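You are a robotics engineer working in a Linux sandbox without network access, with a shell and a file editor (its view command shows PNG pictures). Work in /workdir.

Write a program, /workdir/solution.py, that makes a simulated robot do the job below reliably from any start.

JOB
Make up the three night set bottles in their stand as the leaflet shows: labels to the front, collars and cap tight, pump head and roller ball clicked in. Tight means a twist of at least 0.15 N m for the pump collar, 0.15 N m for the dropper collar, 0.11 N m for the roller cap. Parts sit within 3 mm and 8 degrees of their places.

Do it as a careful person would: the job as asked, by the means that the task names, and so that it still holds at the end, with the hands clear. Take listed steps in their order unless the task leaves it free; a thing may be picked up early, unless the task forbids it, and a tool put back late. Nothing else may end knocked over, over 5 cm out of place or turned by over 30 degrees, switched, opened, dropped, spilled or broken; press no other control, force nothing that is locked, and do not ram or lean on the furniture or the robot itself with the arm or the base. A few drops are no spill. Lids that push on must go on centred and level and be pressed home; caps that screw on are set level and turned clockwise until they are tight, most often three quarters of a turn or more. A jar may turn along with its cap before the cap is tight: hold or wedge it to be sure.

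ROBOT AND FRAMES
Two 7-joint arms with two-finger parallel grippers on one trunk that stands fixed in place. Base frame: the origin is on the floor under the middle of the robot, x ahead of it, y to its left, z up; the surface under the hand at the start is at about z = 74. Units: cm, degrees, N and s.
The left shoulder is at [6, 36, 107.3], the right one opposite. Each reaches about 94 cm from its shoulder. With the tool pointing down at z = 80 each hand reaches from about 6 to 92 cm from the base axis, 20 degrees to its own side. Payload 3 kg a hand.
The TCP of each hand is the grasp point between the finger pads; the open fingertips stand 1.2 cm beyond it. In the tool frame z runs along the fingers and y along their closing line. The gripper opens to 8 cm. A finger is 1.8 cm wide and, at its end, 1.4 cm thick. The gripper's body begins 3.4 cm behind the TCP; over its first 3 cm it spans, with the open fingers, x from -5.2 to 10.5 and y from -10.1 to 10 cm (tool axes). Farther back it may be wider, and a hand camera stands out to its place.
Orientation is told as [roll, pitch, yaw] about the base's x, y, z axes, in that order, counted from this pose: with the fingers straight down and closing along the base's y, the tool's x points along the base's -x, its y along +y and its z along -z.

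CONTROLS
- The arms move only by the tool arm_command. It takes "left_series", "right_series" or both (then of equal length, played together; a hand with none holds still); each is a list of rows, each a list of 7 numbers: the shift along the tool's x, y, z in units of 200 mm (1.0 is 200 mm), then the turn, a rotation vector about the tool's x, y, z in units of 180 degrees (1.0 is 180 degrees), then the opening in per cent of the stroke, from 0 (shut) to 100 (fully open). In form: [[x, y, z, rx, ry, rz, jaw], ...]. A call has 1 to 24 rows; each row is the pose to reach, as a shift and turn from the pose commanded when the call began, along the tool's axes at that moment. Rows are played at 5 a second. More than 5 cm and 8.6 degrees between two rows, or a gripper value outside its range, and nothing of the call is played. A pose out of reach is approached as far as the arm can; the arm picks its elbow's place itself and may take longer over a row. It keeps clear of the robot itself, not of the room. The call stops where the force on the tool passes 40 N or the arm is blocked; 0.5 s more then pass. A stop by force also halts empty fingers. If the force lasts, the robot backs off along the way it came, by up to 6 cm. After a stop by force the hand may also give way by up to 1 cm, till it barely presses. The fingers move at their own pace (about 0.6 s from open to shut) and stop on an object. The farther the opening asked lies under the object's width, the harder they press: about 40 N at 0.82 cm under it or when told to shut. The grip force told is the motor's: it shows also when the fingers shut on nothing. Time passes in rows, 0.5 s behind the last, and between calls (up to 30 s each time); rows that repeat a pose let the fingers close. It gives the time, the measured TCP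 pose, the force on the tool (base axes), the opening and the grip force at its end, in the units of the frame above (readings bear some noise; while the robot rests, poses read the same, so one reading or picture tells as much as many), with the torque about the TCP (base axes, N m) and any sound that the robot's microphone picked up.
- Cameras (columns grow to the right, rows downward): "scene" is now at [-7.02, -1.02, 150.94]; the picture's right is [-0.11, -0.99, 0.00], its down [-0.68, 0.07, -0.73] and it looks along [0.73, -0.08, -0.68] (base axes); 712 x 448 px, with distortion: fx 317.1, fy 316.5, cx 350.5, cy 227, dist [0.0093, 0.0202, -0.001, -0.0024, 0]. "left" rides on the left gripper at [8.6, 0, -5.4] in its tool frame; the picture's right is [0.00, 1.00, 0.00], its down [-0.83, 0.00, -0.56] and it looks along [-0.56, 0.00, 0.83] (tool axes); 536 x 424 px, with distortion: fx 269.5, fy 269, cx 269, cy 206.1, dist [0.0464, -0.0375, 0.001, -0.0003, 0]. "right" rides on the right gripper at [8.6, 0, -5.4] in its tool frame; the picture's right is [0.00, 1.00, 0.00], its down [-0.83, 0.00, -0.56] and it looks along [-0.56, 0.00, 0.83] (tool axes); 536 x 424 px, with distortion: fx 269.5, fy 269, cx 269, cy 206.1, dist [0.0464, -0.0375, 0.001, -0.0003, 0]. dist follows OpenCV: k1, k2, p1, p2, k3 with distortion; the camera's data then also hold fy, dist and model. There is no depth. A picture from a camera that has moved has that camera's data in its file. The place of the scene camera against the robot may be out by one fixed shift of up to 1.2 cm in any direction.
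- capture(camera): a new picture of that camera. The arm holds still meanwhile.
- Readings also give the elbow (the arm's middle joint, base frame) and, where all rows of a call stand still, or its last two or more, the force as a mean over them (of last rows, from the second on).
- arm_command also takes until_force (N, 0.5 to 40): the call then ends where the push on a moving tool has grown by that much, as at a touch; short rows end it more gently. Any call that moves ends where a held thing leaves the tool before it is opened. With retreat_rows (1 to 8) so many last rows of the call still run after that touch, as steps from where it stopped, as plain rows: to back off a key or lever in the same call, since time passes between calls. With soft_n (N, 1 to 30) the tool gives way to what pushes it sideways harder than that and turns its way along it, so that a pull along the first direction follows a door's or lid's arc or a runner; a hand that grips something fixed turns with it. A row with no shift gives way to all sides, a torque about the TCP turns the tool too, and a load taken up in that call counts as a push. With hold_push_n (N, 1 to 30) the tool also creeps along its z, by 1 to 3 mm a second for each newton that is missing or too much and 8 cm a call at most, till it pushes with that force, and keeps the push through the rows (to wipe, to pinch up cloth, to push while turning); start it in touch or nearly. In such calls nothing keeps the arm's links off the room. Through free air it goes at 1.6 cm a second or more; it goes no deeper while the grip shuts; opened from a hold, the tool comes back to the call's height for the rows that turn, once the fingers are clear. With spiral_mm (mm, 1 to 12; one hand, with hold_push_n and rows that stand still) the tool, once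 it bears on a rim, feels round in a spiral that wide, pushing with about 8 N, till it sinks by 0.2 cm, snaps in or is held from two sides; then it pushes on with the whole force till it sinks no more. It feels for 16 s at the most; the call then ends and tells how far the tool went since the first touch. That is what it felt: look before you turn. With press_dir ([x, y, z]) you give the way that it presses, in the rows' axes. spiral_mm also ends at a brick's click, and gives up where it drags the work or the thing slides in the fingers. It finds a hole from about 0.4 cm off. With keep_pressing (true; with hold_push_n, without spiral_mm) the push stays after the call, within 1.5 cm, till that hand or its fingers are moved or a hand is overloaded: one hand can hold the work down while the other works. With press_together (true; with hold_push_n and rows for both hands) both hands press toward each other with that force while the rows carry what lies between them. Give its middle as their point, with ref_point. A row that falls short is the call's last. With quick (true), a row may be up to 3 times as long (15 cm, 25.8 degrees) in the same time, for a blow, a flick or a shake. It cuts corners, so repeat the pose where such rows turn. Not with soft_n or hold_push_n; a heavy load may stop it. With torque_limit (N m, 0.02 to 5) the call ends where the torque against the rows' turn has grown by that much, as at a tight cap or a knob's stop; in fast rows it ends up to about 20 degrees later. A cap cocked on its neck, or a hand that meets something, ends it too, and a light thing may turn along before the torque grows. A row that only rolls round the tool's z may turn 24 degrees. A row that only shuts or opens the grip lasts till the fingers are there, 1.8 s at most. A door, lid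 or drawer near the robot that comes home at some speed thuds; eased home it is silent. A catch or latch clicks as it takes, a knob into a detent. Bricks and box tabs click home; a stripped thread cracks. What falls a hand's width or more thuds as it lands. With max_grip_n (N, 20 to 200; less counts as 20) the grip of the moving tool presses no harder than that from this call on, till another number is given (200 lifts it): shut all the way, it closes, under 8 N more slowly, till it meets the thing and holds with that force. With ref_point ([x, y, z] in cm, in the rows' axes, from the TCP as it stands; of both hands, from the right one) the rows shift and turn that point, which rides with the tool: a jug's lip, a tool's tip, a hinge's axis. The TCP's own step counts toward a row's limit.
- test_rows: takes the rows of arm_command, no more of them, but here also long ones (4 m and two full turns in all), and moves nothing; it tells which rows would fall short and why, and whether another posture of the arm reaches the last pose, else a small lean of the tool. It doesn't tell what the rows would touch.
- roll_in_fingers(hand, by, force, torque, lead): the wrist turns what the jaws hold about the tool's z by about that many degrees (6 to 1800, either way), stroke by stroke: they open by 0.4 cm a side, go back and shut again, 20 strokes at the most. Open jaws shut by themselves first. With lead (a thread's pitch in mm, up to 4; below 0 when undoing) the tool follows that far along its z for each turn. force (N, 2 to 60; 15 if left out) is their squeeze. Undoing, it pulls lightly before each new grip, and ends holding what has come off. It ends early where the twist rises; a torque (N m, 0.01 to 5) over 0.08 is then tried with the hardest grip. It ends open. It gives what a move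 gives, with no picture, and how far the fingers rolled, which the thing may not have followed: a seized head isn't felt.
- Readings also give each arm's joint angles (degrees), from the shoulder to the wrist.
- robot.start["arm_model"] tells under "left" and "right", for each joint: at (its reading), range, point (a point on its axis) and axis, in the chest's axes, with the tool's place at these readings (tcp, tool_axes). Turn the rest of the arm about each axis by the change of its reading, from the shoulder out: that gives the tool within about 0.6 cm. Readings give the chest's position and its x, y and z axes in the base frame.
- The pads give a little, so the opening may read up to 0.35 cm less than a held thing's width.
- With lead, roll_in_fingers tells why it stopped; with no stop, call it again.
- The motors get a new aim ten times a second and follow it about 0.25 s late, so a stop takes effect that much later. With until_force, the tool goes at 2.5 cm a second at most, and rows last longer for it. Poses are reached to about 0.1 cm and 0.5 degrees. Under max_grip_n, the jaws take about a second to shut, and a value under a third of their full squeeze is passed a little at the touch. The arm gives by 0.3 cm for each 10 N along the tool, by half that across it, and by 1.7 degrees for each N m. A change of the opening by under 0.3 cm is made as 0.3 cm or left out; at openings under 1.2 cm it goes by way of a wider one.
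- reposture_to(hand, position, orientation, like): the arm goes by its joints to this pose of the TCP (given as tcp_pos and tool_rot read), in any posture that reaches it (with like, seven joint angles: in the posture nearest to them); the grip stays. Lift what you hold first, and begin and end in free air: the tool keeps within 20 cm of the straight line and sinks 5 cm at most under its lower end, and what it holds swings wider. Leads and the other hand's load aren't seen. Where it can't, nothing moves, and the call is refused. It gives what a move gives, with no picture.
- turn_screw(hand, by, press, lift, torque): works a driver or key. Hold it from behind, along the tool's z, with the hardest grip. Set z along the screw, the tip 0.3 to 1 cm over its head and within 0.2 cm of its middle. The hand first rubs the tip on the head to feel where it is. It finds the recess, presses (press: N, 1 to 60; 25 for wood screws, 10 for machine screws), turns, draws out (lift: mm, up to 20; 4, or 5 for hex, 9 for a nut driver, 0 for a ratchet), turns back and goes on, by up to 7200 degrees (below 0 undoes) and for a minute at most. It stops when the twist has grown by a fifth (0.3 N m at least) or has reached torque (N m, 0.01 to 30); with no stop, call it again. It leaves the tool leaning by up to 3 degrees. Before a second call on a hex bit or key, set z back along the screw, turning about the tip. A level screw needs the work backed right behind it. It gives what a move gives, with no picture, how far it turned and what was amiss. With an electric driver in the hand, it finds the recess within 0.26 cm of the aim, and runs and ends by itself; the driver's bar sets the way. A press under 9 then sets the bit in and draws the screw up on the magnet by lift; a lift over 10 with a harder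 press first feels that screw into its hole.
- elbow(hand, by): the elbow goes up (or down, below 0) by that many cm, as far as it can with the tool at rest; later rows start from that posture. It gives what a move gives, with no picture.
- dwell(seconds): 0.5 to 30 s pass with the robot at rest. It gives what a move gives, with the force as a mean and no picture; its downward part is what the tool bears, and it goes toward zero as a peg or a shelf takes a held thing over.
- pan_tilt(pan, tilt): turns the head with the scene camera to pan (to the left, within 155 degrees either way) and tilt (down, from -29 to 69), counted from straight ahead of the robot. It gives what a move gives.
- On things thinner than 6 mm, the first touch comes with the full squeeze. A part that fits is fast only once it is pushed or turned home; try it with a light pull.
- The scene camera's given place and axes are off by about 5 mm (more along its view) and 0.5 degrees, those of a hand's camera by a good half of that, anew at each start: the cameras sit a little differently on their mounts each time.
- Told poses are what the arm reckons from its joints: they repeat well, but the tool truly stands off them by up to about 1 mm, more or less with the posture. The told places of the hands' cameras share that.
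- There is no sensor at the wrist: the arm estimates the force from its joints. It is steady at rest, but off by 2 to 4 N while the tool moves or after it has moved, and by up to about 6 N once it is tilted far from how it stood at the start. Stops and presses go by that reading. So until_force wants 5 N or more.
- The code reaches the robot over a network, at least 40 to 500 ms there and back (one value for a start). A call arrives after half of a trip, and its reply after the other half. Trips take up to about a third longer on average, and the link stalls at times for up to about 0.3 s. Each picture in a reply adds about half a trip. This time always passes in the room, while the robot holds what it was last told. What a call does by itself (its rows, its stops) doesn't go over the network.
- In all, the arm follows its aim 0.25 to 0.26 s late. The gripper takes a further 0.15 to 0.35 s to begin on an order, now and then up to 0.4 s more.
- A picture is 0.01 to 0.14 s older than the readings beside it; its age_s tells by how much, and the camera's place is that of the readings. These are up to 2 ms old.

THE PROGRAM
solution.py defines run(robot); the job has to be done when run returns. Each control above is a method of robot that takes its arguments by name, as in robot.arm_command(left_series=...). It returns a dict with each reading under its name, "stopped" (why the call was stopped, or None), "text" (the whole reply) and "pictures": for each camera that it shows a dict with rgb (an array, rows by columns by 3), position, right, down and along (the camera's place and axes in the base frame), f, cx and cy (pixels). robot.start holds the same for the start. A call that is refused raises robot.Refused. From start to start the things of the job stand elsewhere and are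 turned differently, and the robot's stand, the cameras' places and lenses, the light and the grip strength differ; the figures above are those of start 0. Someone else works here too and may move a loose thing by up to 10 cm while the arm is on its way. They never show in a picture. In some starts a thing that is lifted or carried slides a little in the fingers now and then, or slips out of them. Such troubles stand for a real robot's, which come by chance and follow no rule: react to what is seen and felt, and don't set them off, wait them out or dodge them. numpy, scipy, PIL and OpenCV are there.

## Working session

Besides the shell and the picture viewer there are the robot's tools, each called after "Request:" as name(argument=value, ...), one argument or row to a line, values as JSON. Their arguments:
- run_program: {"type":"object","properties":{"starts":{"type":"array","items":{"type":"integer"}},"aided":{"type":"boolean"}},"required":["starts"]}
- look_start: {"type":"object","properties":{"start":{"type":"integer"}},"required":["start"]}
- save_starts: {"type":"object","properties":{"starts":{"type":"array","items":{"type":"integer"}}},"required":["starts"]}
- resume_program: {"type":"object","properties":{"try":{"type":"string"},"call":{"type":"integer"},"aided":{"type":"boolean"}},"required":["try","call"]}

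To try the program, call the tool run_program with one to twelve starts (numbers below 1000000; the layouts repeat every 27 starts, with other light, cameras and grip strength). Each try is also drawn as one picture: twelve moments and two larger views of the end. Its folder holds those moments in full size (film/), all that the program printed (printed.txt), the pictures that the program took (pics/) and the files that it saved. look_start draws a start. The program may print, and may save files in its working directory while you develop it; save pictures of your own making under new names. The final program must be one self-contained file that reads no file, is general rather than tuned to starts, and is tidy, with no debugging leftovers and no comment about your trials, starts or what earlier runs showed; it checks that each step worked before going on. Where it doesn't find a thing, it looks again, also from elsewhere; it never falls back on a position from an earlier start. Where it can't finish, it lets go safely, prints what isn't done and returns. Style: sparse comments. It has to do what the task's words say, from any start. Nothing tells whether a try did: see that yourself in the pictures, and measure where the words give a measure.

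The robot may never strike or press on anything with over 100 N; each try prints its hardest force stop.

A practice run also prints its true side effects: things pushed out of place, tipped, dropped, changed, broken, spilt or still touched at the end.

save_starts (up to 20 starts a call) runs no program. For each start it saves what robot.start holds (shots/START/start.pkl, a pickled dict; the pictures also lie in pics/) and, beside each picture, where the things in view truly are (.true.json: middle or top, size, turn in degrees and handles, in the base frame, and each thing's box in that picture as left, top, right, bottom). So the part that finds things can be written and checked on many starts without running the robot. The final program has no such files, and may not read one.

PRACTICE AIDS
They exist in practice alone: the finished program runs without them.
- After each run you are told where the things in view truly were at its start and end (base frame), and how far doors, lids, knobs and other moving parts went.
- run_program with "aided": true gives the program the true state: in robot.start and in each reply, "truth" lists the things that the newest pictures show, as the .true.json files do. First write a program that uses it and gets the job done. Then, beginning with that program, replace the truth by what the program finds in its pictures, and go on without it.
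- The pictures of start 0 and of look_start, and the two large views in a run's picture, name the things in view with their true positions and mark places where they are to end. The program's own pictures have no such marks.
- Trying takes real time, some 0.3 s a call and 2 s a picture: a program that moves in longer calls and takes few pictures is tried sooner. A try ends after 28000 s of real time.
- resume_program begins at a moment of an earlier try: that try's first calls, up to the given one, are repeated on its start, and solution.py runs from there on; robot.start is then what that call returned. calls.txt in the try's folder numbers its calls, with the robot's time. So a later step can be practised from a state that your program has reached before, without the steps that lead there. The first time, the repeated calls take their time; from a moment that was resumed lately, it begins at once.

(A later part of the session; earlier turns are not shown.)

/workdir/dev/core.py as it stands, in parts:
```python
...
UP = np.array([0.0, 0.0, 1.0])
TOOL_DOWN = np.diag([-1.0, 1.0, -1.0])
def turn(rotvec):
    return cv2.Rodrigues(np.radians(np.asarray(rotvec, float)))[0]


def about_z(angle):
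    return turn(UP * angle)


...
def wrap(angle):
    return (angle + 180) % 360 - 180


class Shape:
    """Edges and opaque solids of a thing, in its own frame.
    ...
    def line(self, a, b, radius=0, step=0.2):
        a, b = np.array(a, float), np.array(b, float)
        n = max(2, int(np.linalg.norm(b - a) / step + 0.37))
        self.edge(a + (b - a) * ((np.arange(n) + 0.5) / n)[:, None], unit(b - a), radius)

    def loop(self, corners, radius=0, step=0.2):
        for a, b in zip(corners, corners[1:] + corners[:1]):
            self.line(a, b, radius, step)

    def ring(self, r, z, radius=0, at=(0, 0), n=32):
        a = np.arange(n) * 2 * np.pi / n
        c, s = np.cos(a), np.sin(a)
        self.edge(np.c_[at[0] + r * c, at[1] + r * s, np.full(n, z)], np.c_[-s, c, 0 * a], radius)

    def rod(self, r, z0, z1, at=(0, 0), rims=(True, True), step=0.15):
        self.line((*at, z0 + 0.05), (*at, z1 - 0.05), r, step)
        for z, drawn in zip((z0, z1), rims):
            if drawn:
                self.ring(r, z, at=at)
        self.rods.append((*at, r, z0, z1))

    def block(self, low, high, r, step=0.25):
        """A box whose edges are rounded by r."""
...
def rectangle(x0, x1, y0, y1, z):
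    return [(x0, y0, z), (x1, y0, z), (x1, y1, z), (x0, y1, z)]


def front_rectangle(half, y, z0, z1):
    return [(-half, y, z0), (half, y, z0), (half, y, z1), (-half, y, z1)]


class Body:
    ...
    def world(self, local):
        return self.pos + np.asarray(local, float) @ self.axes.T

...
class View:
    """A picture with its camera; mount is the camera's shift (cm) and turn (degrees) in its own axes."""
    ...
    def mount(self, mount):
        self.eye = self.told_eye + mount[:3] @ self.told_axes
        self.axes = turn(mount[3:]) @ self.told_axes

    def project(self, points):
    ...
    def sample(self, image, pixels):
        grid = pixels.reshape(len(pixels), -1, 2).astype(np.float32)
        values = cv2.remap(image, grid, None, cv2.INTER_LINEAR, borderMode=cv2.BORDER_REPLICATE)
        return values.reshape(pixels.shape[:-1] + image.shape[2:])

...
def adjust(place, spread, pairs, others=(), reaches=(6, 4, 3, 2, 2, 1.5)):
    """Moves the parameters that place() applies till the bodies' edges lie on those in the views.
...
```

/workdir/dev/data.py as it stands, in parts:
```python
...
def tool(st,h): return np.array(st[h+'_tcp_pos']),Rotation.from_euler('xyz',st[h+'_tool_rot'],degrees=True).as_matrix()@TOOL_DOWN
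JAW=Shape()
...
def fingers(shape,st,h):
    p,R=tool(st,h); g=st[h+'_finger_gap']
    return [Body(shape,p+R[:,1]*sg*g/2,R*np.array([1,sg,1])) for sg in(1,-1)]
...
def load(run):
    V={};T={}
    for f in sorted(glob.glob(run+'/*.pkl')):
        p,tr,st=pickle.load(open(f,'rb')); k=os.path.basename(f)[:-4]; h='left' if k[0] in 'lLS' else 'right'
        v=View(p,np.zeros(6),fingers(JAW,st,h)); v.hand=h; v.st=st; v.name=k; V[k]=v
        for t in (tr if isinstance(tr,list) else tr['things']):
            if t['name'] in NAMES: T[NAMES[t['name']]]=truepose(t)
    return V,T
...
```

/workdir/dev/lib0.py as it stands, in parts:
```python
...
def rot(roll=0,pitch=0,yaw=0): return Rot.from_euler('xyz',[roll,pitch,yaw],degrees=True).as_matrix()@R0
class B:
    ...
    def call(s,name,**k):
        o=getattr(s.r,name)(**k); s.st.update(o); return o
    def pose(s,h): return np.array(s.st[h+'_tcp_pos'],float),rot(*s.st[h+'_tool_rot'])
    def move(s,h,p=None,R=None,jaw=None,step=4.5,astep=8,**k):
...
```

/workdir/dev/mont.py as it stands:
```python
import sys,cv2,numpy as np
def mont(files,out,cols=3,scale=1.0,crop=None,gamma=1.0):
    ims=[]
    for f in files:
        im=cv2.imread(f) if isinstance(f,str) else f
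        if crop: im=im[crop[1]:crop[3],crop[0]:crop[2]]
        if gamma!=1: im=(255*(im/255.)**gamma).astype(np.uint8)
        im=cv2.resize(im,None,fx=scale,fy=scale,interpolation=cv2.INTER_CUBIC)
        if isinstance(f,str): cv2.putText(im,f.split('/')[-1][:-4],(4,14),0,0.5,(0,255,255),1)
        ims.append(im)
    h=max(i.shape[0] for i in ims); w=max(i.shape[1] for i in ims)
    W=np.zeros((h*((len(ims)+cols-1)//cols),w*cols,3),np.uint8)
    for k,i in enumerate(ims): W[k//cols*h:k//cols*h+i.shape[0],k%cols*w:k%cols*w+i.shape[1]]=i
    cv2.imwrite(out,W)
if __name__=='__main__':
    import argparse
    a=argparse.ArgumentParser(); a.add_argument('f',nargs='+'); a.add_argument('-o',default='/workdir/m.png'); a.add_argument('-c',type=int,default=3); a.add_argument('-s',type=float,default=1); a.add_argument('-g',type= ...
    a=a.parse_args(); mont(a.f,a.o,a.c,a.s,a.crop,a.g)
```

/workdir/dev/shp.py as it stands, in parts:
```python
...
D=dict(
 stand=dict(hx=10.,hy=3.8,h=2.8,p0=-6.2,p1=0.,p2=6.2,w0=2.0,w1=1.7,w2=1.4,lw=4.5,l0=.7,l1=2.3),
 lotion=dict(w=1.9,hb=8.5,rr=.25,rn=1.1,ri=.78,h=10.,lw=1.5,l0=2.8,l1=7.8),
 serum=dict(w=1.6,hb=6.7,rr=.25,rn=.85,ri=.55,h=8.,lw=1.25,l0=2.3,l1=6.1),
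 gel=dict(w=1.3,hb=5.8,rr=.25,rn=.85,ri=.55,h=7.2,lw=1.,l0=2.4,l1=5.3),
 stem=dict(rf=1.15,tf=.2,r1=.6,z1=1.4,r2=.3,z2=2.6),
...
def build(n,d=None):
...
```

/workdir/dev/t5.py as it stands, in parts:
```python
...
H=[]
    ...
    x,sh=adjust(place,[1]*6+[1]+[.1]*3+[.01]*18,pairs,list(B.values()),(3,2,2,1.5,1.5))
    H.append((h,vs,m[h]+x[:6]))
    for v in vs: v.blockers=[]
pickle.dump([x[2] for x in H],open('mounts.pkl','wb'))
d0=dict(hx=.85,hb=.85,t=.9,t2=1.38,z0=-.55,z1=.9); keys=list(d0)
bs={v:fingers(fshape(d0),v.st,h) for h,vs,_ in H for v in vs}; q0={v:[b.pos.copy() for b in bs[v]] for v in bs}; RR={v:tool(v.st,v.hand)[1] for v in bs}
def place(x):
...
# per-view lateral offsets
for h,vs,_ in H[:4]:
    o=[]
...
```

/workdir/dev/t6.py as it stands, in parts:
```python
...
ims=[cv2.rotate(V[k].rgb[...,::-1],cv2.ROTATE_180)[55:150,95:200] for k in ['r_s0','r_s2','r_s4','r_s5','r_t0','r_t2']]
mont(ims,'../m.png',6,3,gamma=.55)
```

View /workdir/m.png

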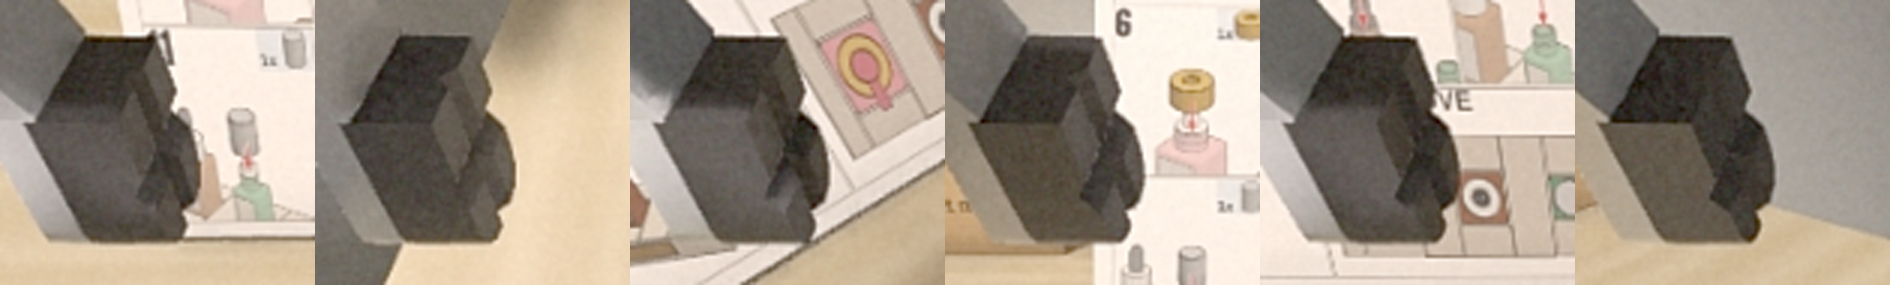

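```bash
cd /workdir/dev; cat > t7.py <<'E'
from data import *
D2,M,P=pickle.load(open('dims.pkl','rb')); D.update(D2)
D['stand'].update(hx=9.98,hy=3.8,p0=-6.4,p2=6.0,w0=1.94,w1=1.64,w2=1.35)
runs=[load(r) for r in sorted(glob.glob('../runs/007_*'))]
MM=iter(pickle.load(open('mounts.pkl','rb')))
np.set_printoptions(suppress=True,linewidth=200)
for ri,(V,T) in enumerate(runs):
  for h in('left','right'):
    vs=[v for v in V.values() if v.hand==h]; m=next(MM)
    tl=[tool(v.st,h) for v in vs]
    # told eye = tcp + R c + base offset
    A=np.vstack([np.c_[R,np.eye(3)] for p,R in tl]); y=np.concatenate([v.told_eye-p for v,(p,R) in zip(vs,tl)])
    s=np.linalg.lstsq(A,y,rcond=None)[0]; print(h,'cam in tool',s[:3].round(3),'base off',s[3:].round(3),'rms',(A@s-y).std().round(3))
    if ri==0: print((np.array([v.told_eye-p-R@[8.6,0,-5.4] for v,(p,R) in zip(vs,tl)])).round(2).T)
    e0=[v.told_eye.copy() for v in vs]
    for var in('cam','tcp'):
        eb=e0 if var=='cam' else [p+R@[8.6,0,-5.4] for p,R in tl]
        B={n:Body(build(n),*T[n]) for n in ('stand','lotion','serum','gel','pcollar','dcollar')}
        p0={n:b.pos.copy() for n,b in B.items()}
        pairs=[(v,b) for v in vs for b in B.values() if np.linalg.norm(v.eye-b.pos)<36]
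        def place(x):
            for i,v in enumerate(vs): v.told_eye=eb[i]+x[27+3*i:30+3*i]; v.mount(m+x[:6])
            for i,n in enumerate(B): B[n].pos=p0[n]+x[6:9]+x[9+3*i:12+3*i]
        x,sh=adjust(place,[1]*6+[.2]*3+[.01]*18+[.02]*33,pairs,list(B.values()),(3,2,1.5))
        print('   ',var,round(sh,3),'view shifts rms',x[27:].reshape(-1,3).std(0).round(3),'mount',(m+x[:6]).round(2),'shift',x[6:9].round(2))
E
python3 t7.py
```

```text
left cam in tool [ 8.641  0.007 -5.402] base off [ 0.003  0.004 -0.054] rms 0.02
[[-0.03 -0.03 -0.01 -0.05 -0.03 -0.02 -0.02 -0.05 -0.04  0.02 -0.04]
 [ 0.01 -0.01  0.05  0.04 -0.02 -0.    0.05  0.03 -0.02  0.02 -0.02]
 [-0.03 -0.04 -0.06 -0.05 -0.04 -0.12 -0.05 -0.03 -0.05 -0.04 -0.11]]
    cam 0.824 view shifts rms [0.008 0.017 0.013] mount [ 0.25  0.11  0.22 -0.39  0.04 -0.15] shift [ 0.04  0.02 -0.04]
    tcp 0.812 view shifts rms [0.007 0.016 0.016] mount [ 0.23  0.08  0.17 -0.34 -0.02 -0.22] shift [0.04 0.01 0.03]
right cam in tool [ 8.613 -0.002 -5.413] base off [ 0.096 -0.036 -0.002] rms 0.02
[[ 0.07  0.09  0.12  0.11  0.1   0.07  0.07  0.06  0.12  0.06  0.07]
 [-0.04 -0.04 -0.04 -0.07 -0.03 -0.05 -0.05 -0.02 -0.03 -0.01 -0.04]
 [-0.01  0.03  0.04  0.04  0.03 -0.    0.03 -0.04 -0.01  0.02 -0.02]]
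    cam 0.834 view shifts rms [0.011 0.013 0.012] mount [-0.09 -0.06 -0.01  0.03 -0.02  0.15] shift [ 0.19 -0.09 -0.02]
    tcp 0.834 view shifts rms [0.017 0.014 0.017] mount [-0.08 -0.07 -0.03  0.04  0.    0.17] shift [ 0.1  -0.05 -0.02]
left cam in tool [ 8.62  -0.004 -5.416] base off [ 0.013  0.011 -0.059] rms 0.014
    cam 0.794 view shifts rms [0.019 0.021 0.009] mount [ 0.   -0.05  0.04  0.15  0.06  0.04] shift [-0.05  0.12 -0.08]
    tcp 0.799 view shifts rms [0.018 0.021 0.01 ] mount [ 0.01 -0.04  0.01  0.14  0.08  0.04] shift [-0.06  0.12 -0.01]
right cam in tool [ 8.626 -0.005 -5.443] base off [-0.036 -0.109 -0.007] rms 0.013
    cam 0.839 view shifts rms [0.011 0.01  0.009] mount [ 0.17 -0.05  0.55 -0.09 -0.11  0.02] shift [ 0.   -0.11 -0.03]
    tcp 0.837 view shifts rms [0.01  0.01  0.009] mount [ 0.15 -0.06  0.5  -0.06 -0.14  0.03] shift [ 0.03 -0.   -0.02]
left cam in tool [ 8.624 -0.01  -5.429] base off [ 0.005 -0.012 -0.101] rms 0.016
    cam 0.814 view shifts rms [0.015 0.016 0.008] mount [ 0.16 -0.02 -0.12 -0.22  0.36 -0.06] shift [0.04 0.06 0.  ]
    tcp 0.811 view shifts rms [0.017 0.022 0.007] mount [ 0.12 -0.02 -0.18 -0.2   0.31 -0.08] shift [0.03 0.07 0.1 ]
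right cam in tool [ 8.643  0.006 -5.37 ] base off [-0.054  0.119  0.059] rms 0.016
    cam 0.847 view shifts rms [0.011 0.019 0.011] mount [-0.04  0.15 -0.12 -0.16 -0.08 -0.21] shift [-0.08  0.12 -0.01]
    tcp 0.85 view shifts rms [0.015 0.018 0.013] mount [-0.04  0.08 -0.11 -0.11 -0.08 -0.21] shift [-0.03 -0.01 -0.07]
left cam in tool [ 8.613 -0.004 -5.404] base off [-0.012  0.016 -0.058] rms 0.018
    cam 0.694 view shifts rms [0.009 0.016 0.008] mount [ 0.04 -0.19  0.58  0.09 -0.21 -0.  ] shift [-0.1  -0.01 -0.11]
    tcp 0.687 view shifts rms [0.013 0.018 0.008] mount [ 0.03 -0.21  0.58  0.12 -0.22 -0.  ] shift [-0.07 -0.02 -0.06]
right cam in tool [ 8.601  0.002 -5.466] base off [ 0.107 -0.097 -0.032] rms 0.019
    cam 0.865 view shifts rms [0.011 0.013 0.009] mount [ 0.07 -0.06 -0.03 -0.19 -0.08 -0.01] shift [ 0.06 -0.09 -0.01]
    tcp 0.865 view shifts rms [0.019 0.019 0.015] mount [ 0.07 -0.02 -0.09 -0.18 -0.1  -0.01] shift [-0.04  0.01  0.04]
```

```bash
cd /workdir/dev; python3 - <<'E'
s=open('data.py').read()
s=s.replace("v=View(p,np.zeros(6),fingers(JAW,st,h));","q,R=tool(st,h); p=dict(p,position=q+R@[8.6,0,-5.4]); v=View(p,np.zeros(6),fingers(JAW,st,h));")
open('data.py','w').write(s)
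s=open('t5.py').read()
s=s.replace("for h,vs,_ in H[:4]:","for h,vs,_ in H[:3]:")
open('t5.py','w').write(s)
E
python3 t5.py
```

```text
0.78 {'hx': 1.064, 'hb': 0.635, 't': 0.813, 't2': 1.281, 'z0': -0.763, 'z1': 0.706}
[[ 0.021 -0.017 -0.109]
 [-0.005  0.049  0.123]
 [ 0.007  0.064 -0.105]
 [-0.017  0.005  0.084]
 [ 0.047 -0.046 -0.05 ]
 [ 0.001 -0.002  0.056]
 [-0.04   0.034  0.062]
 [-0.01  -0.041 -0.065]]
7.99:-0.02,0.00,0.01 4.0:-0.01,-0.00,0.05 7.99:-0.03,-0.00,0.02 0.0:0.01,0.00,-0.00 7.99:0.01,0.00,-0.00 7.99:-0.01,-0.03,-0.00 7.99:-0.03,0.00,0.02 4.0:0.00,0.01,0.05 7.99:-0.03,-0.00,0.02 0.0:-0.00,0.00,0.00 7.99:0.02,-0.00,-0.02
7.99:-0.01,-0.00,-0.00 4.0:0.01,-0.00,0.04 7.99:-0.00,-0.01,-0.00 0.0:0.01,0.01,-0.00 7.99:0.01,-0.00,0.00 7.99:-0.02,0.00,0.01 7.99:-0.02,-0.01,0.01 4.0:0.02,0.00,0.05 7.99:0.00,0.01,0.00 0.0:0.02,0.00,-0.00 7.99:-0.02,0.01,0.00
7.97:0.01,-0.01,-0.00 3.97:-0.00,0.00,0.05 7.97:-0.02,0.00,0.01 0.0:-0.00,0.00,-0.00 8.0:0.01,0.01,-0.01 8.0:-0.03,0.00,0.02 8.0:0.01,-0.01,-0.01 4.0:-0.01,-0.01,0.05 8.0:-0.01,-0.01,0.01 0.0:-0.02,0.01,-0.00 7.97:-0.01,0.01,0.01
```

```bash
cd /workdir/dev; sed -i "s/for h,vs,_ in H for v in vs}/for h,vs,_ in H for v in vs if v.st[h+'_finger_gap']>1}/; s/        for v in vs:\n            for b,p/XX/" t5.py; python3 - <<'E'
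s=open('/workdir/dev/t5.py').read()
s=s.replace("H.append((h,vs,m[h]+x[:6]))\n    for v in vs: v.blockers=[]","H.append((h,[v for v in vs if v.st[h+'_finger_gap']>1],m[h]+x[:6]))\n    for v in vs: v.blockers=[]").replace("H[:3]","H[:1]")
open('/workdir/dev/t5.py','w').write(s)
E
python3 t5.py; cd ..
cat dev/lib0.py > solution.py; cat >> solution.py <<'E'
def run(robot):
    b=B(robot); np.set_printoptions(suppress=True,linewidth=200)
    b.move('left',[50,40,106],rot()); b.move('right',[50,-40,106],rot())
    h='left'; rng=np.random.default_rng(0)
    def err(p,R):
        q,Q=b.pose(h); return np.r_[(q-p)*10,Rot.from_matrix(Q@R.T).as_rotvec(degrees=True)]
    def rel(d,n=1,hold=0,**k):
        q,Q=b.pose(h); d=Q.T@np.array(d,float)
        rows=[[*map(float,d*(i+1)/n/20),0,0,0,100] for i in range(n)]; rows+=[rows[-1]]*hold
        return b.call('arm_command',left_series=rows,**k)
    for t in range(3):
        p=np.array([66,5,92])+rng.uniform(-4,4,3); R=rot(0,0,rng.uniform(-20,20))
        b.move(h,p,R); print('arrive',err(p,R).round(1))
        for i in range(3): rel([0,0,0],1,2); print('  still',err(p,R).round(1))
        for i in range(5): b.move(h,p,R); print('  corr',err(p,R).round(1))
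        for i in range(3): p=p-[0,0,.3]; rel([0,0,-.3],2); print('  down.3',err(p,R).round(1))
        p=p-[0,0,2]; rel([0,0,-2],8); print('  down2',err(p,R).round(1),b.st['t'])
E
```

```text
0.85 {'hx': 0.876, 'hb': 0.863, 't': 0.932, 't2': 1.415, 'z0': -0.65, 'z1': 0.853}
[[ 0.023 -0.022 -0.114]
 [-0.009  0.05   0.125]
 [ 0.007  0.061 -0.098]
 [-0.013 -0.002  0.081]
 [ 0.044 -0.045 -0.043]
 [-0.002 -0.001  0.062]
 [-0.038  0.032  0.054]
 [-0.012 -0.042 -0.068]]
7.99:-0.01,0.00,0.01 4.0:-0.00,-0.00,-0.00 7.99:-0.01,-0.00,0.01 7.99:0.01,0.00,-0.01 7.99:0.00,-0.03,-0.01 7.99:-0.02,0.00,0.01 4.0:0.01,0.01,-0.01 7.99:-0.02,-0.00,0.01 7.99:0.00,-0.00,-0.00
```

Request:
run_program(
  starts=[16],
  aided=true,
)

```text
start 16: the program ran to its end; ended at 53 s after 41 calls; force stops 0; side effects: none; picture: runs/008_start16/film.png
truly, at the start (base frame, cm): bottle stand middle [72.2, 0.3, 75.4], turned -88.0 degrees; lotion bottle middle [76.0, 29.5, 79.4], turned -76.0 degrees; serum bottle middle [76.1, -20.0, 78.4], turned -103.0 degrees; eye gel bottle middle [76.0, 19.0, 78.0], turned -102.0 degrees; pump stem middle [76.5, 36.0, 79.8], turned -90.0 degrees; dropper pipette middle [78.7, -36.9, 79.2], turned -83.0 degrees; pump collar middle [69.0, 32.0, 75.3], turned -90.0 degrees; pump head middle [69.3, 22.8, 75.3], turned -20.0 degrees; dropper collar middle [69.6, -24.4, 75.3], turned -83.0 degrees; roller ball middle [71.8, -37.7, 75.7], turned -83.0 degrees; roller cap middle [74.3, -29.8, 76.0], turned -83.0 degrees; left serum tray middle [73.0, 26.5, 78.2], turned -90.0 degrees
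truly, at the end (base frame, cm): bottle stand middle [72.2, 0.3, 75.4], turned -88.0 degrees; lotion bottle middle [76.0, 29.5, 79.4], turned -76.0 degrees; serum bottle middle [76.1, -20.0, 78.4], turned -103.0 degrees; eye gel bottle middle [76.0, 19.0, 78.0], turned -102.0 degrees; pump stem middle [76.5, 36.0, 79.8], turned -90.0 degrees; dropper pipette middle [78.7, -36.9, 79.2], turned -83.0 degrees; pump collar middle [69.0, 32.0, 75.3], turned -90.0 degrees; pump head middle [69.3, 22.8, 75.3], turned -20.0 degrees; dropper collar middle [69.6, -24.4, 75.3], turned -83.0 degrees; roller ball middle [71.8, -37.7, 75.7], turned -83.0 degrees; roller cap middle [74.3, -29.8, 76.0], turned -83.0 degrees; left serum tray middle [73.0, 26.5, 78.2], turned -90.0 degrees; night set leaflet middle [103.1, -2.4, 87.3], turned -89.0 degrees; right serum tray middle [74.1, -27.9, 77.3], turned -83.0 degrees
arrive [-0.1 -0.5  0.   0.   0.1  0.1]
  still [ 0.   0.   0.  -0.1 -0.1  0.1]
  still [ 0.   0.   0.  -0.1 -0.1  0.1]
  still [ 0.   0.   0.  -0.1 -0.1  0.1]
  corr [ 0.1  0.   0.  -0.1 -0.1  0.1]
  corr [ 0.1  0.   0.   0.4 -0.  -0.4]
  corr [ 0.  -0.2  0.  -0.1 -0.1  0.1]
  corr [ 0.1  0.   0.  -0.1 -0.1  0.1]
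  corr [ 0.   0.  -0.3 -0.1  0.4 -0.4]
  down.3 [ 0.2 -0.2  0.5 -0.1  0.4 -0.4]
  down.3 [ 0.3 -0.1  0.6 -0.1  0.4 -0.4]
  down.3 [ 0.4 -0.4  0.6 -0.1  0.4 -0.4]
  down2 [ 0.2 -0.4  0.3 -0.1  0.4 -0.4] 21.4
arrive [-1.2  1.  -0.8  0.  -0.1  0.5]
  still [-1.2  0.6 -0.6  0.  -0.1  0.3]
  still [-1.2  0.6 -0.5  0.  -0.1  0.3]
  still [-1.2  0.6 -0.6  0.  -0.1  0.3]
  corr [ 0.5 -0.3  0.4  0.  -0.1 -0.3]
  corr [-0.2  0.1  0.8  0.  -0.2  0.3]
  corr [ 0.1  0.1 -0.4  0.   0.4 -0.3]
  corr [ 0.   0.4 -0.2  0.  -0.1  0.3]
  corr [ 0.1 -0.4  0.1  0.  -0.1 -0.3]
  down.3 [ 0.1 -0.3  0.3  0.  -0.1 -0.2]
  down.3 [ 0.1 -0.1  0.5  0.  -0.1 -0.2]
  down.3 [ 0.1 -0.3 -0.1  0.  -0.1 -0.2]
  down2 [ 0.1 -0.1  0.3  0.  -0.1 -0.2] 37.1
arrive [-0.6 -0.3 -0.6  0.   0.  -0.1]
  still [-0.4 -0.4 -0.2  0.   0.   0.1]
  still [-0.4 -0.4 -0.2  0.   0.   0.1]
  still [-0.4 -0.4 -0.2  0.   0.   0.1]
  corr [-0.4 -0.4 -0.2  0.   0.   0.1]
  corr [0.6 0.8 0.1 0.  0.  0.1]
  corr [-0.4 -0.5 -0.3  0.   0.  -0.4]
  corr [-0.4 -0.3  0.9  0.   0.   0.1]
  corr [ 0.8  0.5 -0.3  0.   0.   0.1]
  down.3 [ 0.7  0.7 -0.1  0.   0.   0.1]
  down.3 [ 0.7  0.7 -0.2  0.   0.   0.1]
  down.3 [ 0.8  0.6 -0.3  0.   0.   0.1]
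  down2 [ 0.7  0.7 -0.3  0.   0.   0.1] 52.6
```

```bash
cd /workdir/dev; cat > t8.py <<'E'
from data import *
from mont import mont
def rect(f,cam,hand,axis,depth,xs,zs):
    p,tr,st=pickle.load(open(f,'rb')); m={'left':[0.459,0.064,0.115,-0.016,-0.021,0.128],'right':[0.116,-0.113,-0.599,-0.3,-0.127,-0.053]}[cam]
    v=View(p,np.array(m)); q,R=tool(st,hand)
    A,Z=np.meshgrid(xs,zs); G=np.stack([A,0*A+depth,Z] if axis==0 else [0*A+depth,A,Z],-1)
    im=v.sample(v.rgb,v.project(q+G@R.T))[...,::-1]; im=(255*(im/255.)**.5).astype(np.uint8).copy()
    for a in range(int(xs[0]),int(xs[-1])+1):
        i=int((a-xs[0])/(xs[1]-xs[0])); im[::6,min(i,im.shape[1]-1)]=(0,255,255); cv2.putText(im,str(a),(i+2,12),0,.4,(0,0,255))
    for a in range(int(zs[0]),int(zs[-1])+1):
        i=int((a-zs[0])/(zs[1]-zs[0])); im[min(i,im.shape[0]-1),::6]=(0,255,255); cv2.putText(im,str(a),(2,i-2),0,.4,(0,0,255))
    return im
zs=np.arange(-12,10,.03)
a=rect('../runs/006_start12/stem2.pkl','right','left',0,0,np.arange(-8,13,.03),zs)
b=rect('../runs/006_start12/stem3.pkl','right','left',1,0,np.arange(-12,12,.03),zs)
cv2.imwrite('../m.png',np.hstack([a,b]))
E
python3 t8.py
```

```text
(no output)
```

View /workdir/m.png

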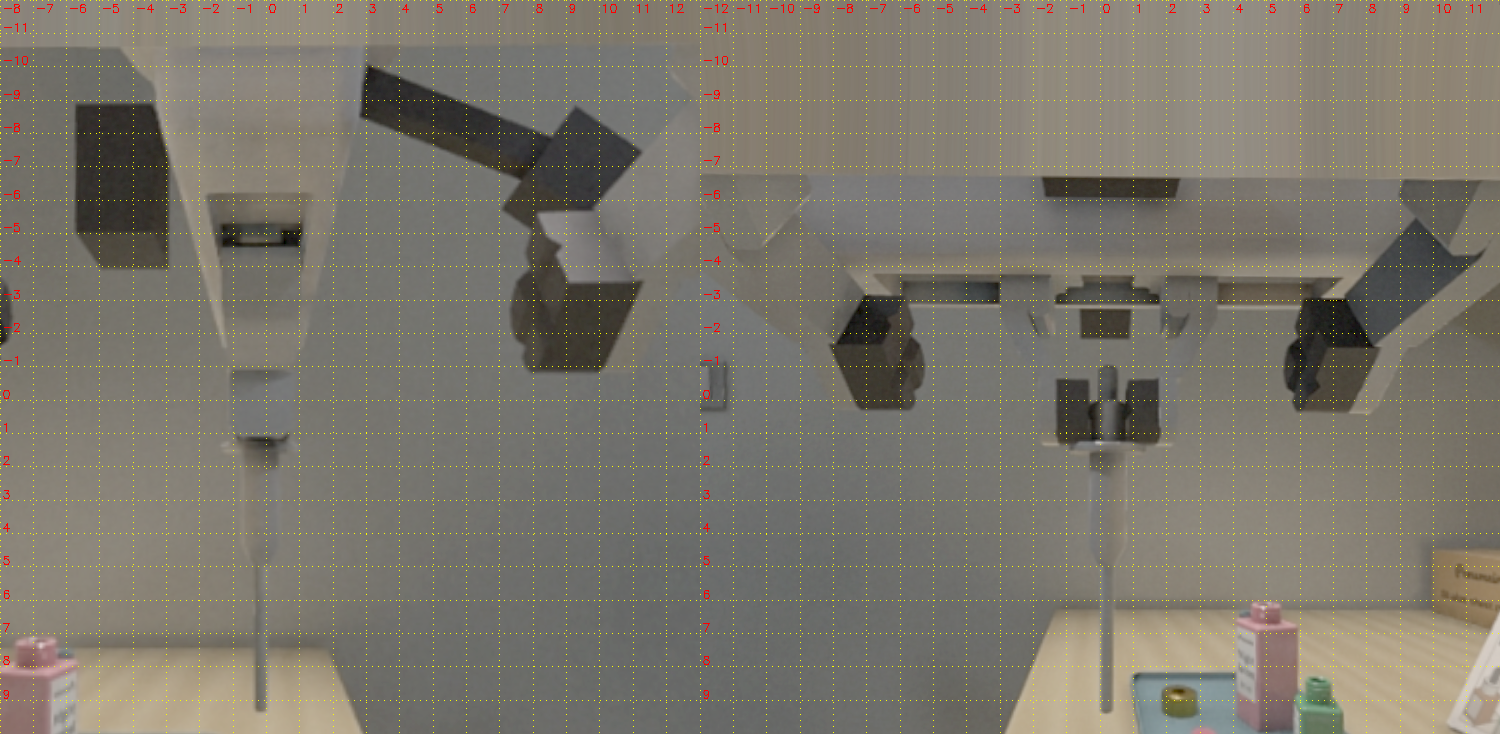

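```bash
cd /workdir/dev
cat > shapes.py <<'E'


STAND_TOP, STAND_HALF, POCKET_FLOOR, TRAY_FLOOR = 2.8, (10.0, 3.8), 0.4, 0.4
# pocket's place along the stand, half width, shoulder, neck radius, bore radius, height, label (half width, foot, top)
BOTTLES = {"lotion bottle": (-6.4, 1.9, 8.6, 1.2, 0.72, 10.0, (1.52, 2.37, 7.21)),
           "serum bottle": (0.0, 1.6, 6.6, 0.89, 0.57, 8.0, (1.22, 2.39, 6.03)),
           "eye gel bottle": (6.0, 1.3, 5.8, 0.79, 0.52, 7.2, (0.92, 2.37, 5.23))}
# outer radius, height, radius of the hole
CAPS = {"pump collar": (1.6, 1.75, 0.62), "dropper collar": (1.3, 1.8, 0.62), "roller cap": (1.2, 3.15, 0)}


def make_shapes():
    """The things as the leaflet draws them: z up, the front along -y. Inserts count from their seating face."""
    shapes = {}
    s = shapes["stand"] = Shape()
    hx, hy = STAND_HALF
    s.loop(rectangle(-hx + 0.02, hx - 0.02, -hy, hy, STAND_TOP), step=0.4)
    s.loop(front_rectangle(4.52, -hy, 0.89, 2.31), step=0.4)
    s.boxes.append((np.array([-hx, -hy, 0]), np.array([hx, hy, STAND_TOP])))
    for name, (at, half, shoulder, neck, bore, height, (label, foot, top)) in BOTTLES.items():
        pocket = half + 0.045
        shapes["stand"].loop(rectangle(at - pocket, at + pocket, -pocket, pocket, STAND_TOP))
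        s = shapes[name] = Shape()
        s.block((-half + 0.015, -half + 0.015, 0), (half - 0.015, half - 0.015, shoulder), 0.25)
        s.rod(neck, shoulder, height - 0.04, rims=(False, True))
        s.ring(bore, height - 0.04)
        s.loop(front_rectangle(label, -half - 0.005, foot, top))
    for name, (radius, height, hole) in CAPS.items():
        s = shapes[name] = Shape()
        s.rod(radius, 0, height)
        if hole:
            s.ring(hole, height)
    s = shapes["pump stem"] = Shape()
    s.rod(1.14, 0, 0.2)
    s.rod(0.6, 0.2, 1.4, rims=(False, True))
    s.rod(0.28, 1.4, 2.6, rims=(False, True))
    s.rod(0.55, -3.0, 0, rims=(False, False))
    s.rod(0.17, -7.8, -3.5, rims=(False, False))
    s = shapes["pipette"] = Shape()
    s.rod(0.83, 0, 0.12, rims=(True, False))
    s.rod(0.59, 0.12, 2.6, rims=(False, False))
    s.ring(0.001, 2.6, 0.59, n=8)
    s.rod(0.3, -5.2, 0, rims=(False, False))
    s = shapes["roller ball"] = Shape()
    s.rod(0.755, 0, 0.88)
    s.ring(0.45, 0.88)
    s.rod(0.52, -0.8, 0, rims=(True, False))
    s = shapes["pump head"] = Shape()
    s.rod(0.9, 0, 1.72)
    s.block((-0.35, -2.39, 1.15), (0.35, -0.8, 1.7), 0.08, 0.15)
    s = shapes["pad"] = Shape()
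    for x, z, end in ((0.87, 0.85, 1.3), (0.87, -0.65, 0.83), (-0.87, -0.65, 0.83)):
        s.line((x, 0.25, z), (x, end, z), step=0.1)
    s.line((0.87, 0.93, -0.55), (0.87, 0.93, 0.75), step=0.1)
    s.line((0.87, 1.415, -0.45), (0.87, 1.415, 0.75), step=0.1)
    s = shapes["finger"] = Shape()
    for low, high in (((-0.9, -0.03, -0.65), (0.9, 1.4, 0.9)), ((-0.9, 0.9, -1.6), (0.9, 2.1, -0.65)),
                      ((-1.0, 1.3, -2.4), (1.0, 2.8, -1.5)), ((-1.1, 1.4, -5), (1.1, 3.3, -2.3))):
        s.boxes.append((np.array(low), np.array(high)))
    return shapes


SHAPES = make_shapes()


def fit(body, views, shift, tilt=0.0, spin=0.0, others=(), frame=np.eye(3), pivot=(0, 0, 0), reaches=(6, 4, 3, 2, 2, 1.5)):
    """Refines a body's pose; shift (cm) and tilt, spin (degrees) are the doubts along and about the frame's axes."""
    point, axes = body.world(pivot), body.axes.copy()

    def place(x):
        body.axes = turn(frame @ x[3:]) @ axes
        body.pos = point + frame @ x[:3] - body.axes @ pivot

    spread = np.maximum(np.r_[np.broadcast_to(shift, 3), np.broadcast_to(tilt, 2), spin], 1e-4)
    return adjust(place, spread, [(view, body) for view in views], others, reaches)[1]
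E
cat > arm.py <<'E'


class Trouble(Exception):
    pass


def tool_axes(yaw=0.0, pitch=0.0):
    return about_z(yaw) @ turn([0, pitch, 0]) @ TOOL_DOWN


def rotvec(matrix):
    return Rotation.from_matrix(matrix).as_rotvec(degrees=True)


class Arm:
    def __init__(self, robot, readings, side):
        self.robot, self.readings, self.side = robot, readings, side
        self.sign = 1 if side == "left" else -1
        self.opening = 8.0
        self.mount = np.zeros(6)
        picture = robot.start["pictures"][side]
        self.eye_in_tool = (picture["position"] - self.pos) @ self.axes

    pos = property(lambda self: np.array(self.readings[self.side + "_tcp_pos"], float))
    force = property(lambda self: np.array(self.readings[self.side + "_ft_force"], float))
    gap = property(lambda self: self.readings[self.side + "_finger_gap"])

    @property
    def axes(self):
        return Rotation.from_euler("xyz", self.readings[self.side + "_tool_rot"], degrees=True).as_matrix() @ TOOL_DOWN

    @property
    def yaw(self):
        return math.degrees(math.atan2(-self.axes[0, 1], self.axes[1, 1]))

    def call(self, control, **arguments):
        reply = getattr(self.robot, control)(**arguments)
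        self.readings.update(reply)
        return reply

    def play(self, steps, **options):
        """Plays (shift, turn) steps given in base axes, counted from the present pose."""
        axes = self.axes
        rows = [[*map(float, np.asarray(shift) @ axes / 20), *map(float, np.asarray(spin) @ axes / 180),
                 float(np.clip(self.opening / 0.08, 0, 100))] for shift, spin in steps]
        return self.call("arm_command", **{self.side + "_series": rows}, **options)

    def stay(self, rows=2, **options):
        return self.play([(np.zeros(3), np.zeros(3))] * rows, **options)

    def shift(self, shift, step=1.0, **options):
        shift = np.asarray(shift, float)
        n = int(np.clip(math.ceil(np.linalg.norm(shift) / step), 1, 24))
        return self.play([(shift * (i + 1) / n, np.zeros(3)) for i in range(n)], **options)

    def move(self, pos, axes=None, step=4.0, **options):
        pos = np.asarray(pos, float)
        axes = self.axes if axes is None else axes
        shift, spin = pos - self.pos, rotvec(axes @ self.axes.T)
        n = math.ceil(max(np.linalg.norm(shift) / step, np.linalg.norm(spin) / 7.5) * 1.3 + 0.01)
        if n > 24:
            self.move(self.pos + shift / 2, turn(spin / 2) @ self.axes, step, **options)
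            return self.move(pos, axes, step, **options)
        t = np.arange(1, n + 1) / n
        t = t - 0.3 * np.sin(2 * np.pi * t) / (2 * np.pi)
        reply = self.play([(shift * k, spin * k) for k in t], **options)
        if reply["stopped"] and not options:
            raise Trouble(f"the {self.side} arm was stopped: {reply['stopped']}")
        return reply

    def settle(self, pos, axes, point=(0, 0, 0), within=0.025):
        """Works off the joints' play till a point of the tool stands where the pose wants it."""
        goal = pos + axes @ point
        for _ in range(10):
            miss, spin = goal - self.pos - self.axes @ point, rotvec(axes @ self.axes.T)
            if np.linalg.norm(miss[:2]) < within and abs(miss[2]) < 2.5 * within and np.abs(spin).max() < 0.55:
                break
            spin = np.where(np.abs(spin) > 0.3, 0.6 * spin, 0)
            gain = 0.9 if np.linalg.norm(miss) > 0.2 else 0.6
            self.play([(gain * miss - np.cross(np.radians(spin), self.axes @ point), spin)] * 2)
        return np.linalg.norm((goal - self.pos - self.axes @ point)[:2])

    def open(self, gap):
        self.opening = min(gap, 8.0)
        self.stay(3)

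    def grip(self, force):
        self.opening = 0.0
        self.stay(4, max_grip_n=force)

    def fingers(self, shape):
        return [Body(SHAPES[shape], self.pos + self.axes[:, 1] * k * self.gap / 2, self.axes * (1, k, 1)) for k in (1, -1)]

    def look(self):
        picture = self.call("capture", camera=self.side)["pictures"][self.side]
        view = View(dict(picture, position=self.pos + self.axes @ self.eye_in_tool), self.mount, self.fingers("finger"))
        view.pads = self.fingers("pad")
        return view

    def look_at(self, point, distance, yaw=0.0, pitch=0.0):
        axes = tool_axes(yaw, pitch)
        self.move(point - axes @ (np.array([-0.45, 0, 0.893]) * distance + self.eye_in_tool), axes)
        return self.look()
E
cat > dbg.py <<'E'


import pickle as _pk
np.set_printoptions(suppress=True, linewidth=200, precision=3)
_LOG = open("log.txt", "w")
_N = [0]
_TR = {}
NAMES={'bottle stand':'stand','dropper pipette':'pipette'}
def log(*a):
    print(f"[{_N[0]}]", *a, file=_LOG, flush=True)
_call = Arm.call
def _dcall(self, control, **k):
    r = _call(self, control, **k); _N[0] += 1
    t = r.get("truth")
    if t:
        for x in (t if isinstance(t, list) else t["things"]): _TR[NAMES.get(x["name"], x["name"])] = x
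    opts = {a: b for a, b in k.items() if not a.endswith("_series")}
    extra = [l for l in r["text"].split("\n") if not l.startswith(("t:", "left_", "right_", "chest", "head pan", "left joints", "right joints", "pictures"))]
    if control != "capture":
        log(f"  {r['t']:.0f}s {self.side[0]} {control[:4]}{len(k.get(self.side + '_series', []))} {opts or ''} p{self.pos} r{r[self.side + '_tool_rot']} F{r[self.side + '_ft_force']} Tz{r[self.side + '_ft_torque'][2]} g{self.gap}/{r[self.side + '_grasp_force']}", *extra)
    else:
        p = r["pictures"][k["camera"]]
        _pk.dump((dict(p, rgb=cv2.imencode(".png", p["rgb"])[1]), {a: b for a, b in self.readings.items() if a not in ("pictures", "text", "arm_model")}, self.side, self.mount, self.eye_in_tool), open(f"v{_N[0]:04d}.pkl", "wb"))
        log("  capture", k["camera"])
    return r
Arm.call = _dcall
def truth_body(name):
    t = _TR[name]; p = np.array(t["centre"], float); p[2] = t["foot_top_z"][0]; R = about_z(t["yaw"])
    if name == "pump head": p += R @ [0, .75, 0]
    p[2] += {"pump stem": 7.8, "pipette": 6.0, "roller ball": .8}.get(name, 0)
    return Body(SHAPES[name], p, R)
def seed_truth(robot):
    t = robot.start.get("truth") or []
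    for x in (t if isinstance(t, list) else t["things"]): _TR[NAMES.get(x["name"], x["name"])] = x
E
cat > exp1.py <<'E'


def calibrate(arm, stand):
    top = stand.world((0, 0, STAND_TOP))
    views = [arm.look_at(top, d, yaw, pitch) for d, yaw, pitch in ((26, 0, 0), (20, -75 * arm.sign, 0), (20, 40 * arm.sign, -15))]
    pos, axes, m0 = stand.pos.copy(), stand.axes.copy(), arm.mount.copy()
    def place(x):
        for v in views: v.mount(m0 + x[:6])
        stand.pos, stand.axes = pos + x[6:9], about_z(x[9]) @ axes
    blk = [v.blockers for v in views]
    for v in views: v.blockers = []
    x, sh = adjust(place, [.3] * 3 + [.02] * 3 + [1e-4] * 4, [(v, p) for v in views for p in v.pads], (), (12, 8, 5, 3, 2)); m0 = m0 + x[:6]
    for v, b in zip(views, blk): v.blockers = b
    fit(stand, views, .5, 0, 3); pos, axes = stand.pos.copy(), stand.axes.copy()
    class NB:
        pass
    import copy
    pv = [copy.copy(v) for v in views]
    for v in pv: v.blockers = []
    views2 = views; views = views + pv
    x, sh = adjust(place, [.3] * 3 + [.3] * 3 + [.5] * 3 + [3], [(v, p) for v in pv for p in v.pads] + [(v, stand) for v in views2], (), (4, 3, 2, 2, 1.5))
    arm.mount = m0 + x[:6]
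    log("calib", arm.side, arm.mount, sh, stand.pos, stand.yaw)


def run(robot):
    seed_truth(robot)
    readings = dict(robot.start)
    L, R = Arm(robot, readings, "left"), Arm(robot, readings, "right")
    def home(a):
        a.move([*a.pos[:2], max(a.pos[2], 97)]); a.opening = 8; a.move([50, 42 * a.sign, 102], tool_axes())
    home(L); home(R)
    stand, level = {}, {}
    for a in (R, L):
        stand[a] = truth_body("stand"); calibrate(a, stand[a]); level[a] = stand[a].pos[2] - 74; home(a)
    placed = {}

    def pick(a, name, height, yaw, width, force, rnd=True):
        b = truth_body(name); b.pos[2] += level[a]
        a.opening = 8
        a.move([*a.pos[:2], max(a.pos[2], 95)])
        c = b.world((0, 0, height)); d = max(16, (89.5 - c[2] + 5.4) / .893)
        others = [Body(SHAPES["finger"], [0,0,0], np.eye(3))]
        if name in ("pump stem", "pipette", "roller ball"):
            t = Shape(); t.rods.append((0, 0, {"pump stem": .95, "pipette": .8, "roller ball": .95}[name], -9, -.02)); others = [Body(t, b.pos, np.eye(3))]
        vs = [a.look_at(c, d, yaw - 60 * (1 if yaw > 0 else -1)), a.look_at(c, d, yaw)]
        p0 = b.pos.copy()
        sh = fit(b, vs, (.5, .5, .1), 0, 0 if rnd else 3, others)
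        log("PICK", name, "share", sh, b.pos, "d", b.pos - p0, b.yaw)
        axes = tool_axes(yaw if rnd else yaw + wrap(b.yaw - _TR[name]["yaw"])); p = b.world((0, 0, height))
        a.opening = width + 1.6
        a.move([p[0], p[1], a.pos[2]], axes); a.move(p, axes, 2.5); a.settle(p, axes)
        before = (b.pos - a.pos) @ a.axes
        a.grip(force)
        hp, ha = (b.pos - a.pos) @ a.axes, a.axes.T @ b.axes
        hp[1] = 0
        a.shift([0, 0, 2], .5); a.move([*p[:2], 96], step=3)
        v = a.look(); h = Body(b.shape, a.pos + a.axes @ hp, a.axes @ ha)
        sh = fit(h, [v], (.1, .1, .1), (.5, 2), 0 if rnd else 1, frame=a.axes, pivot=(0, 0, height))
        hp2, ha2 = (h.pos - a.pos) @ a.axes, a.axes.T @ h.axes
        log("HELD", name, before, hp, "seen", hp2, rotvec(ha2 @ ha.T), sh, "gap", a.gap)
        return hp2, ha2

    def hover(a, held, pos, axes, lead, lift=.2):
        hp, ha = held
        A = axes @ ha.T; P = pos - A @ hp + UP * lift
        a.move([P[0], P[1], a.pos[2]], A, 3); a.move(P + UP * .6, A, 2); a.shift(P - a.pos, .3)
        log("settle", a.settle(P, A, hp + ha @ lead))

    def put_bottle(a, name, yaw_off):
        at, half, sh, neck, bore, H, _ = BOTTLES[name]
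        held = pick(a, name, sh - .9, _TR[name]["yaw"] + 90 + yaw_off, 2 * half, 30, False)
        s = stand[a]; top = s.world((at, 0, STAND_TOP))
        hover(a, held, top, s.axes, np.zeros(3))
        v = a.look(); h = Body(SHAPES[name], a.pos + a.axes @ held[0], a.axes @ held[1]); s2 = Body(s.shape, s.pos, s.axes)
        sh2 = fit(s2, [v], (.2, .2, .01), 0, 1, [h] + list(placed.values()), reaches=(3, 2, 1.5)); log("stand at hover", s2.pos - s.pos, s2.yaw - s.yaw, sh2)
        z0 = a.pos[2]
        a.shift([0, 0, -1.0], .1, until_force=6)
        if z0 - a.pos[2] < .7: a.stay(2, hold_push_n=8, spiral_mm=3)
        a.shift([0, 0, -2.2], .12, until_force=6)
        h = Body(SHAPES[name], a.pos + a.axes @ held[0], a.axes @ held[1]); log("PUT", name, (h.pos - s.pos) @ s.axes)
        a.open(2 * half + .8); a.shift([0, 0, 4], 1); a.move([*a.pos[:2], 92])
        v = a.look(); h.axes = s.axes.copy(); sh = fit(h, [v], (.1, .1, .1), 0, 1, [s] + list(placed.values())); log("seen", (h.pos - s.pos) @ s.axes, sh, _TR[name])
        placed[name] = h

    put_bottle(L, "lotion bottle", 0); home(L)
    put_bottle(R, "serum bottle", 90); home(R)
    put_bottle(L, "eye gel bottle", 0)
    # pump stem
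    a = L; s = stand[a]; bt = placed["lotion bottle"]; mouth = bt.world((0, 0, 10))
    held = pick(a, "pump stem", 1.5, 0, 1.2, 20)
    hover(a, held, mouth + UP * 7.8, tool_axes() @ TOOL_DOWN @ about_z(_TR["pump stem"]["yaw"]), np.array([0, 0, -4.]))
    a.shift([0, 0, -7], .4, until_force=6); a.shift([0, 0, -1.5], .1, until_force=6)
    log("PUT stem", a.pos + a.axes @ held[0] - mouth)
    a.open(3); a.shift([0, 0, 4], 1); a.look(); log(_TR["pump stem"])
    held = pick(a, "pump collar", 1.7, 0, 3.2, 20)
    hover(a, held, mouth + UP * 2.6, about_z(_TR["pump collar"]["yaw"]), np.zeros(3))
    a.shift([0, 0, -2], .2, until_force=6); a.look(); a.shift([0, 0, -2.2], .1, until_force=6)
    log("PUT collar", a.pos + a.axes @ held[0] - mouth); a.look(); log(_TR["pump collar"])
    for i in range(3):
        a.call("roll_in_fingers", hand=a.side, by=360, force=15, torque=.2, lead=3); a.opening = a.gap; a.look(); log(_TR["pump collar"])
        if "tight" in readings["text"] or "twist" in readings["text"]: break
    a.open(5); a.shift([0, 0, 6], 1); a.look()
E
cat > build.sh <<'E'
#!/bin/bash
cd /workdir/dev; cat "$@" > ../solution.py; python3 -m py_compile ../solution.py
E
chmod +x build.sh; ./build.sh core.py shapes.py arm.py dbg.py exp1.py
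```

```text
(no output)
```

Request:
run_program(
  starts=[16],
  aided=true,
)

```text
start 16: the program ran to its end; ended at 366 s after 182 calls; force stops 0; side effects: none; picture: runs/009_start16/film.png
truly, at the start (base frame, cm): bottle stand middle [72.2, 0.3, 75.4], turned -88.0 degrees; lotion bottle middle [76.0, 29.5, 79.4], turned -76.0 degrees; serum bottle middle [76.1, -20.0, 78.4], turned -103.0 degrees; eye gel bottle middle [76.0, 19.0, 78.0], turned -102.0 degrees; pump stem middle [76.5, 36.0, 79.8], turned -90.0 degrees; dropper pipette middle [78.7, -36.9, 79.2], turned -83.0 degrees; pump collar middle [69.0, 32.0, 75.3], turned -90.0 degrees; pump head middle [69.3, 22.8, 75.3], turned -20.0 degrees; dropper collar middle [69.6, -24.4, 75.3], turned -83.0 degrees; roller ball middle [71.8, -37.7, 75.7], turned -83.0 degrees; roller cap middle [74.3, -29.8, 76.0], turned -83.0 degrees; left serum tray middle [73.0, 26.5, 78.2], turned -90.0 degrees
truly, at the end (base frame, cm): bottle stand middle [72.2, 0.2, 75.4], turned -88.0 degrees; lotion bottle middle [71.9, 6.7, 79.8], turned -88.0 degrees; serum bottle middle [72.2, 0.2, 78.8], turned -88.0 degrees; eye gel bottle middle [72.4, -5.8, 78.4], turned -88.0 degrees; pump stem middle [72.0, 6.7, 83.1], turned 46.0 degrees; dropper pipette middle [78.7, -36.9, 79.2], turned -83.0 degrees; pump collar middle [71.9, 6.6, 85.4], turned -102.0 degrees; pump head middle [69.2, 22.7, 75.3], turned -20.0 degrees; dropper collar middle [69.6, -24.4, 75.3], turned -83.0 degrees; roller ball middle [71.8, -37.7, 75.7], turned -83.0 degrees; roller cap middle [74.3, -29.8, 76.0], turned -83.0 degrees; left serum tray middle [73.0, 26.3, 78.2], turned -90.0 degrees; night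 set leaflet middle [103.1, -2.4, 87.3], turned -89.0 degrees; right serum tray middle [74.1, -27.9, 77.3], turned -83.0 degrees
```

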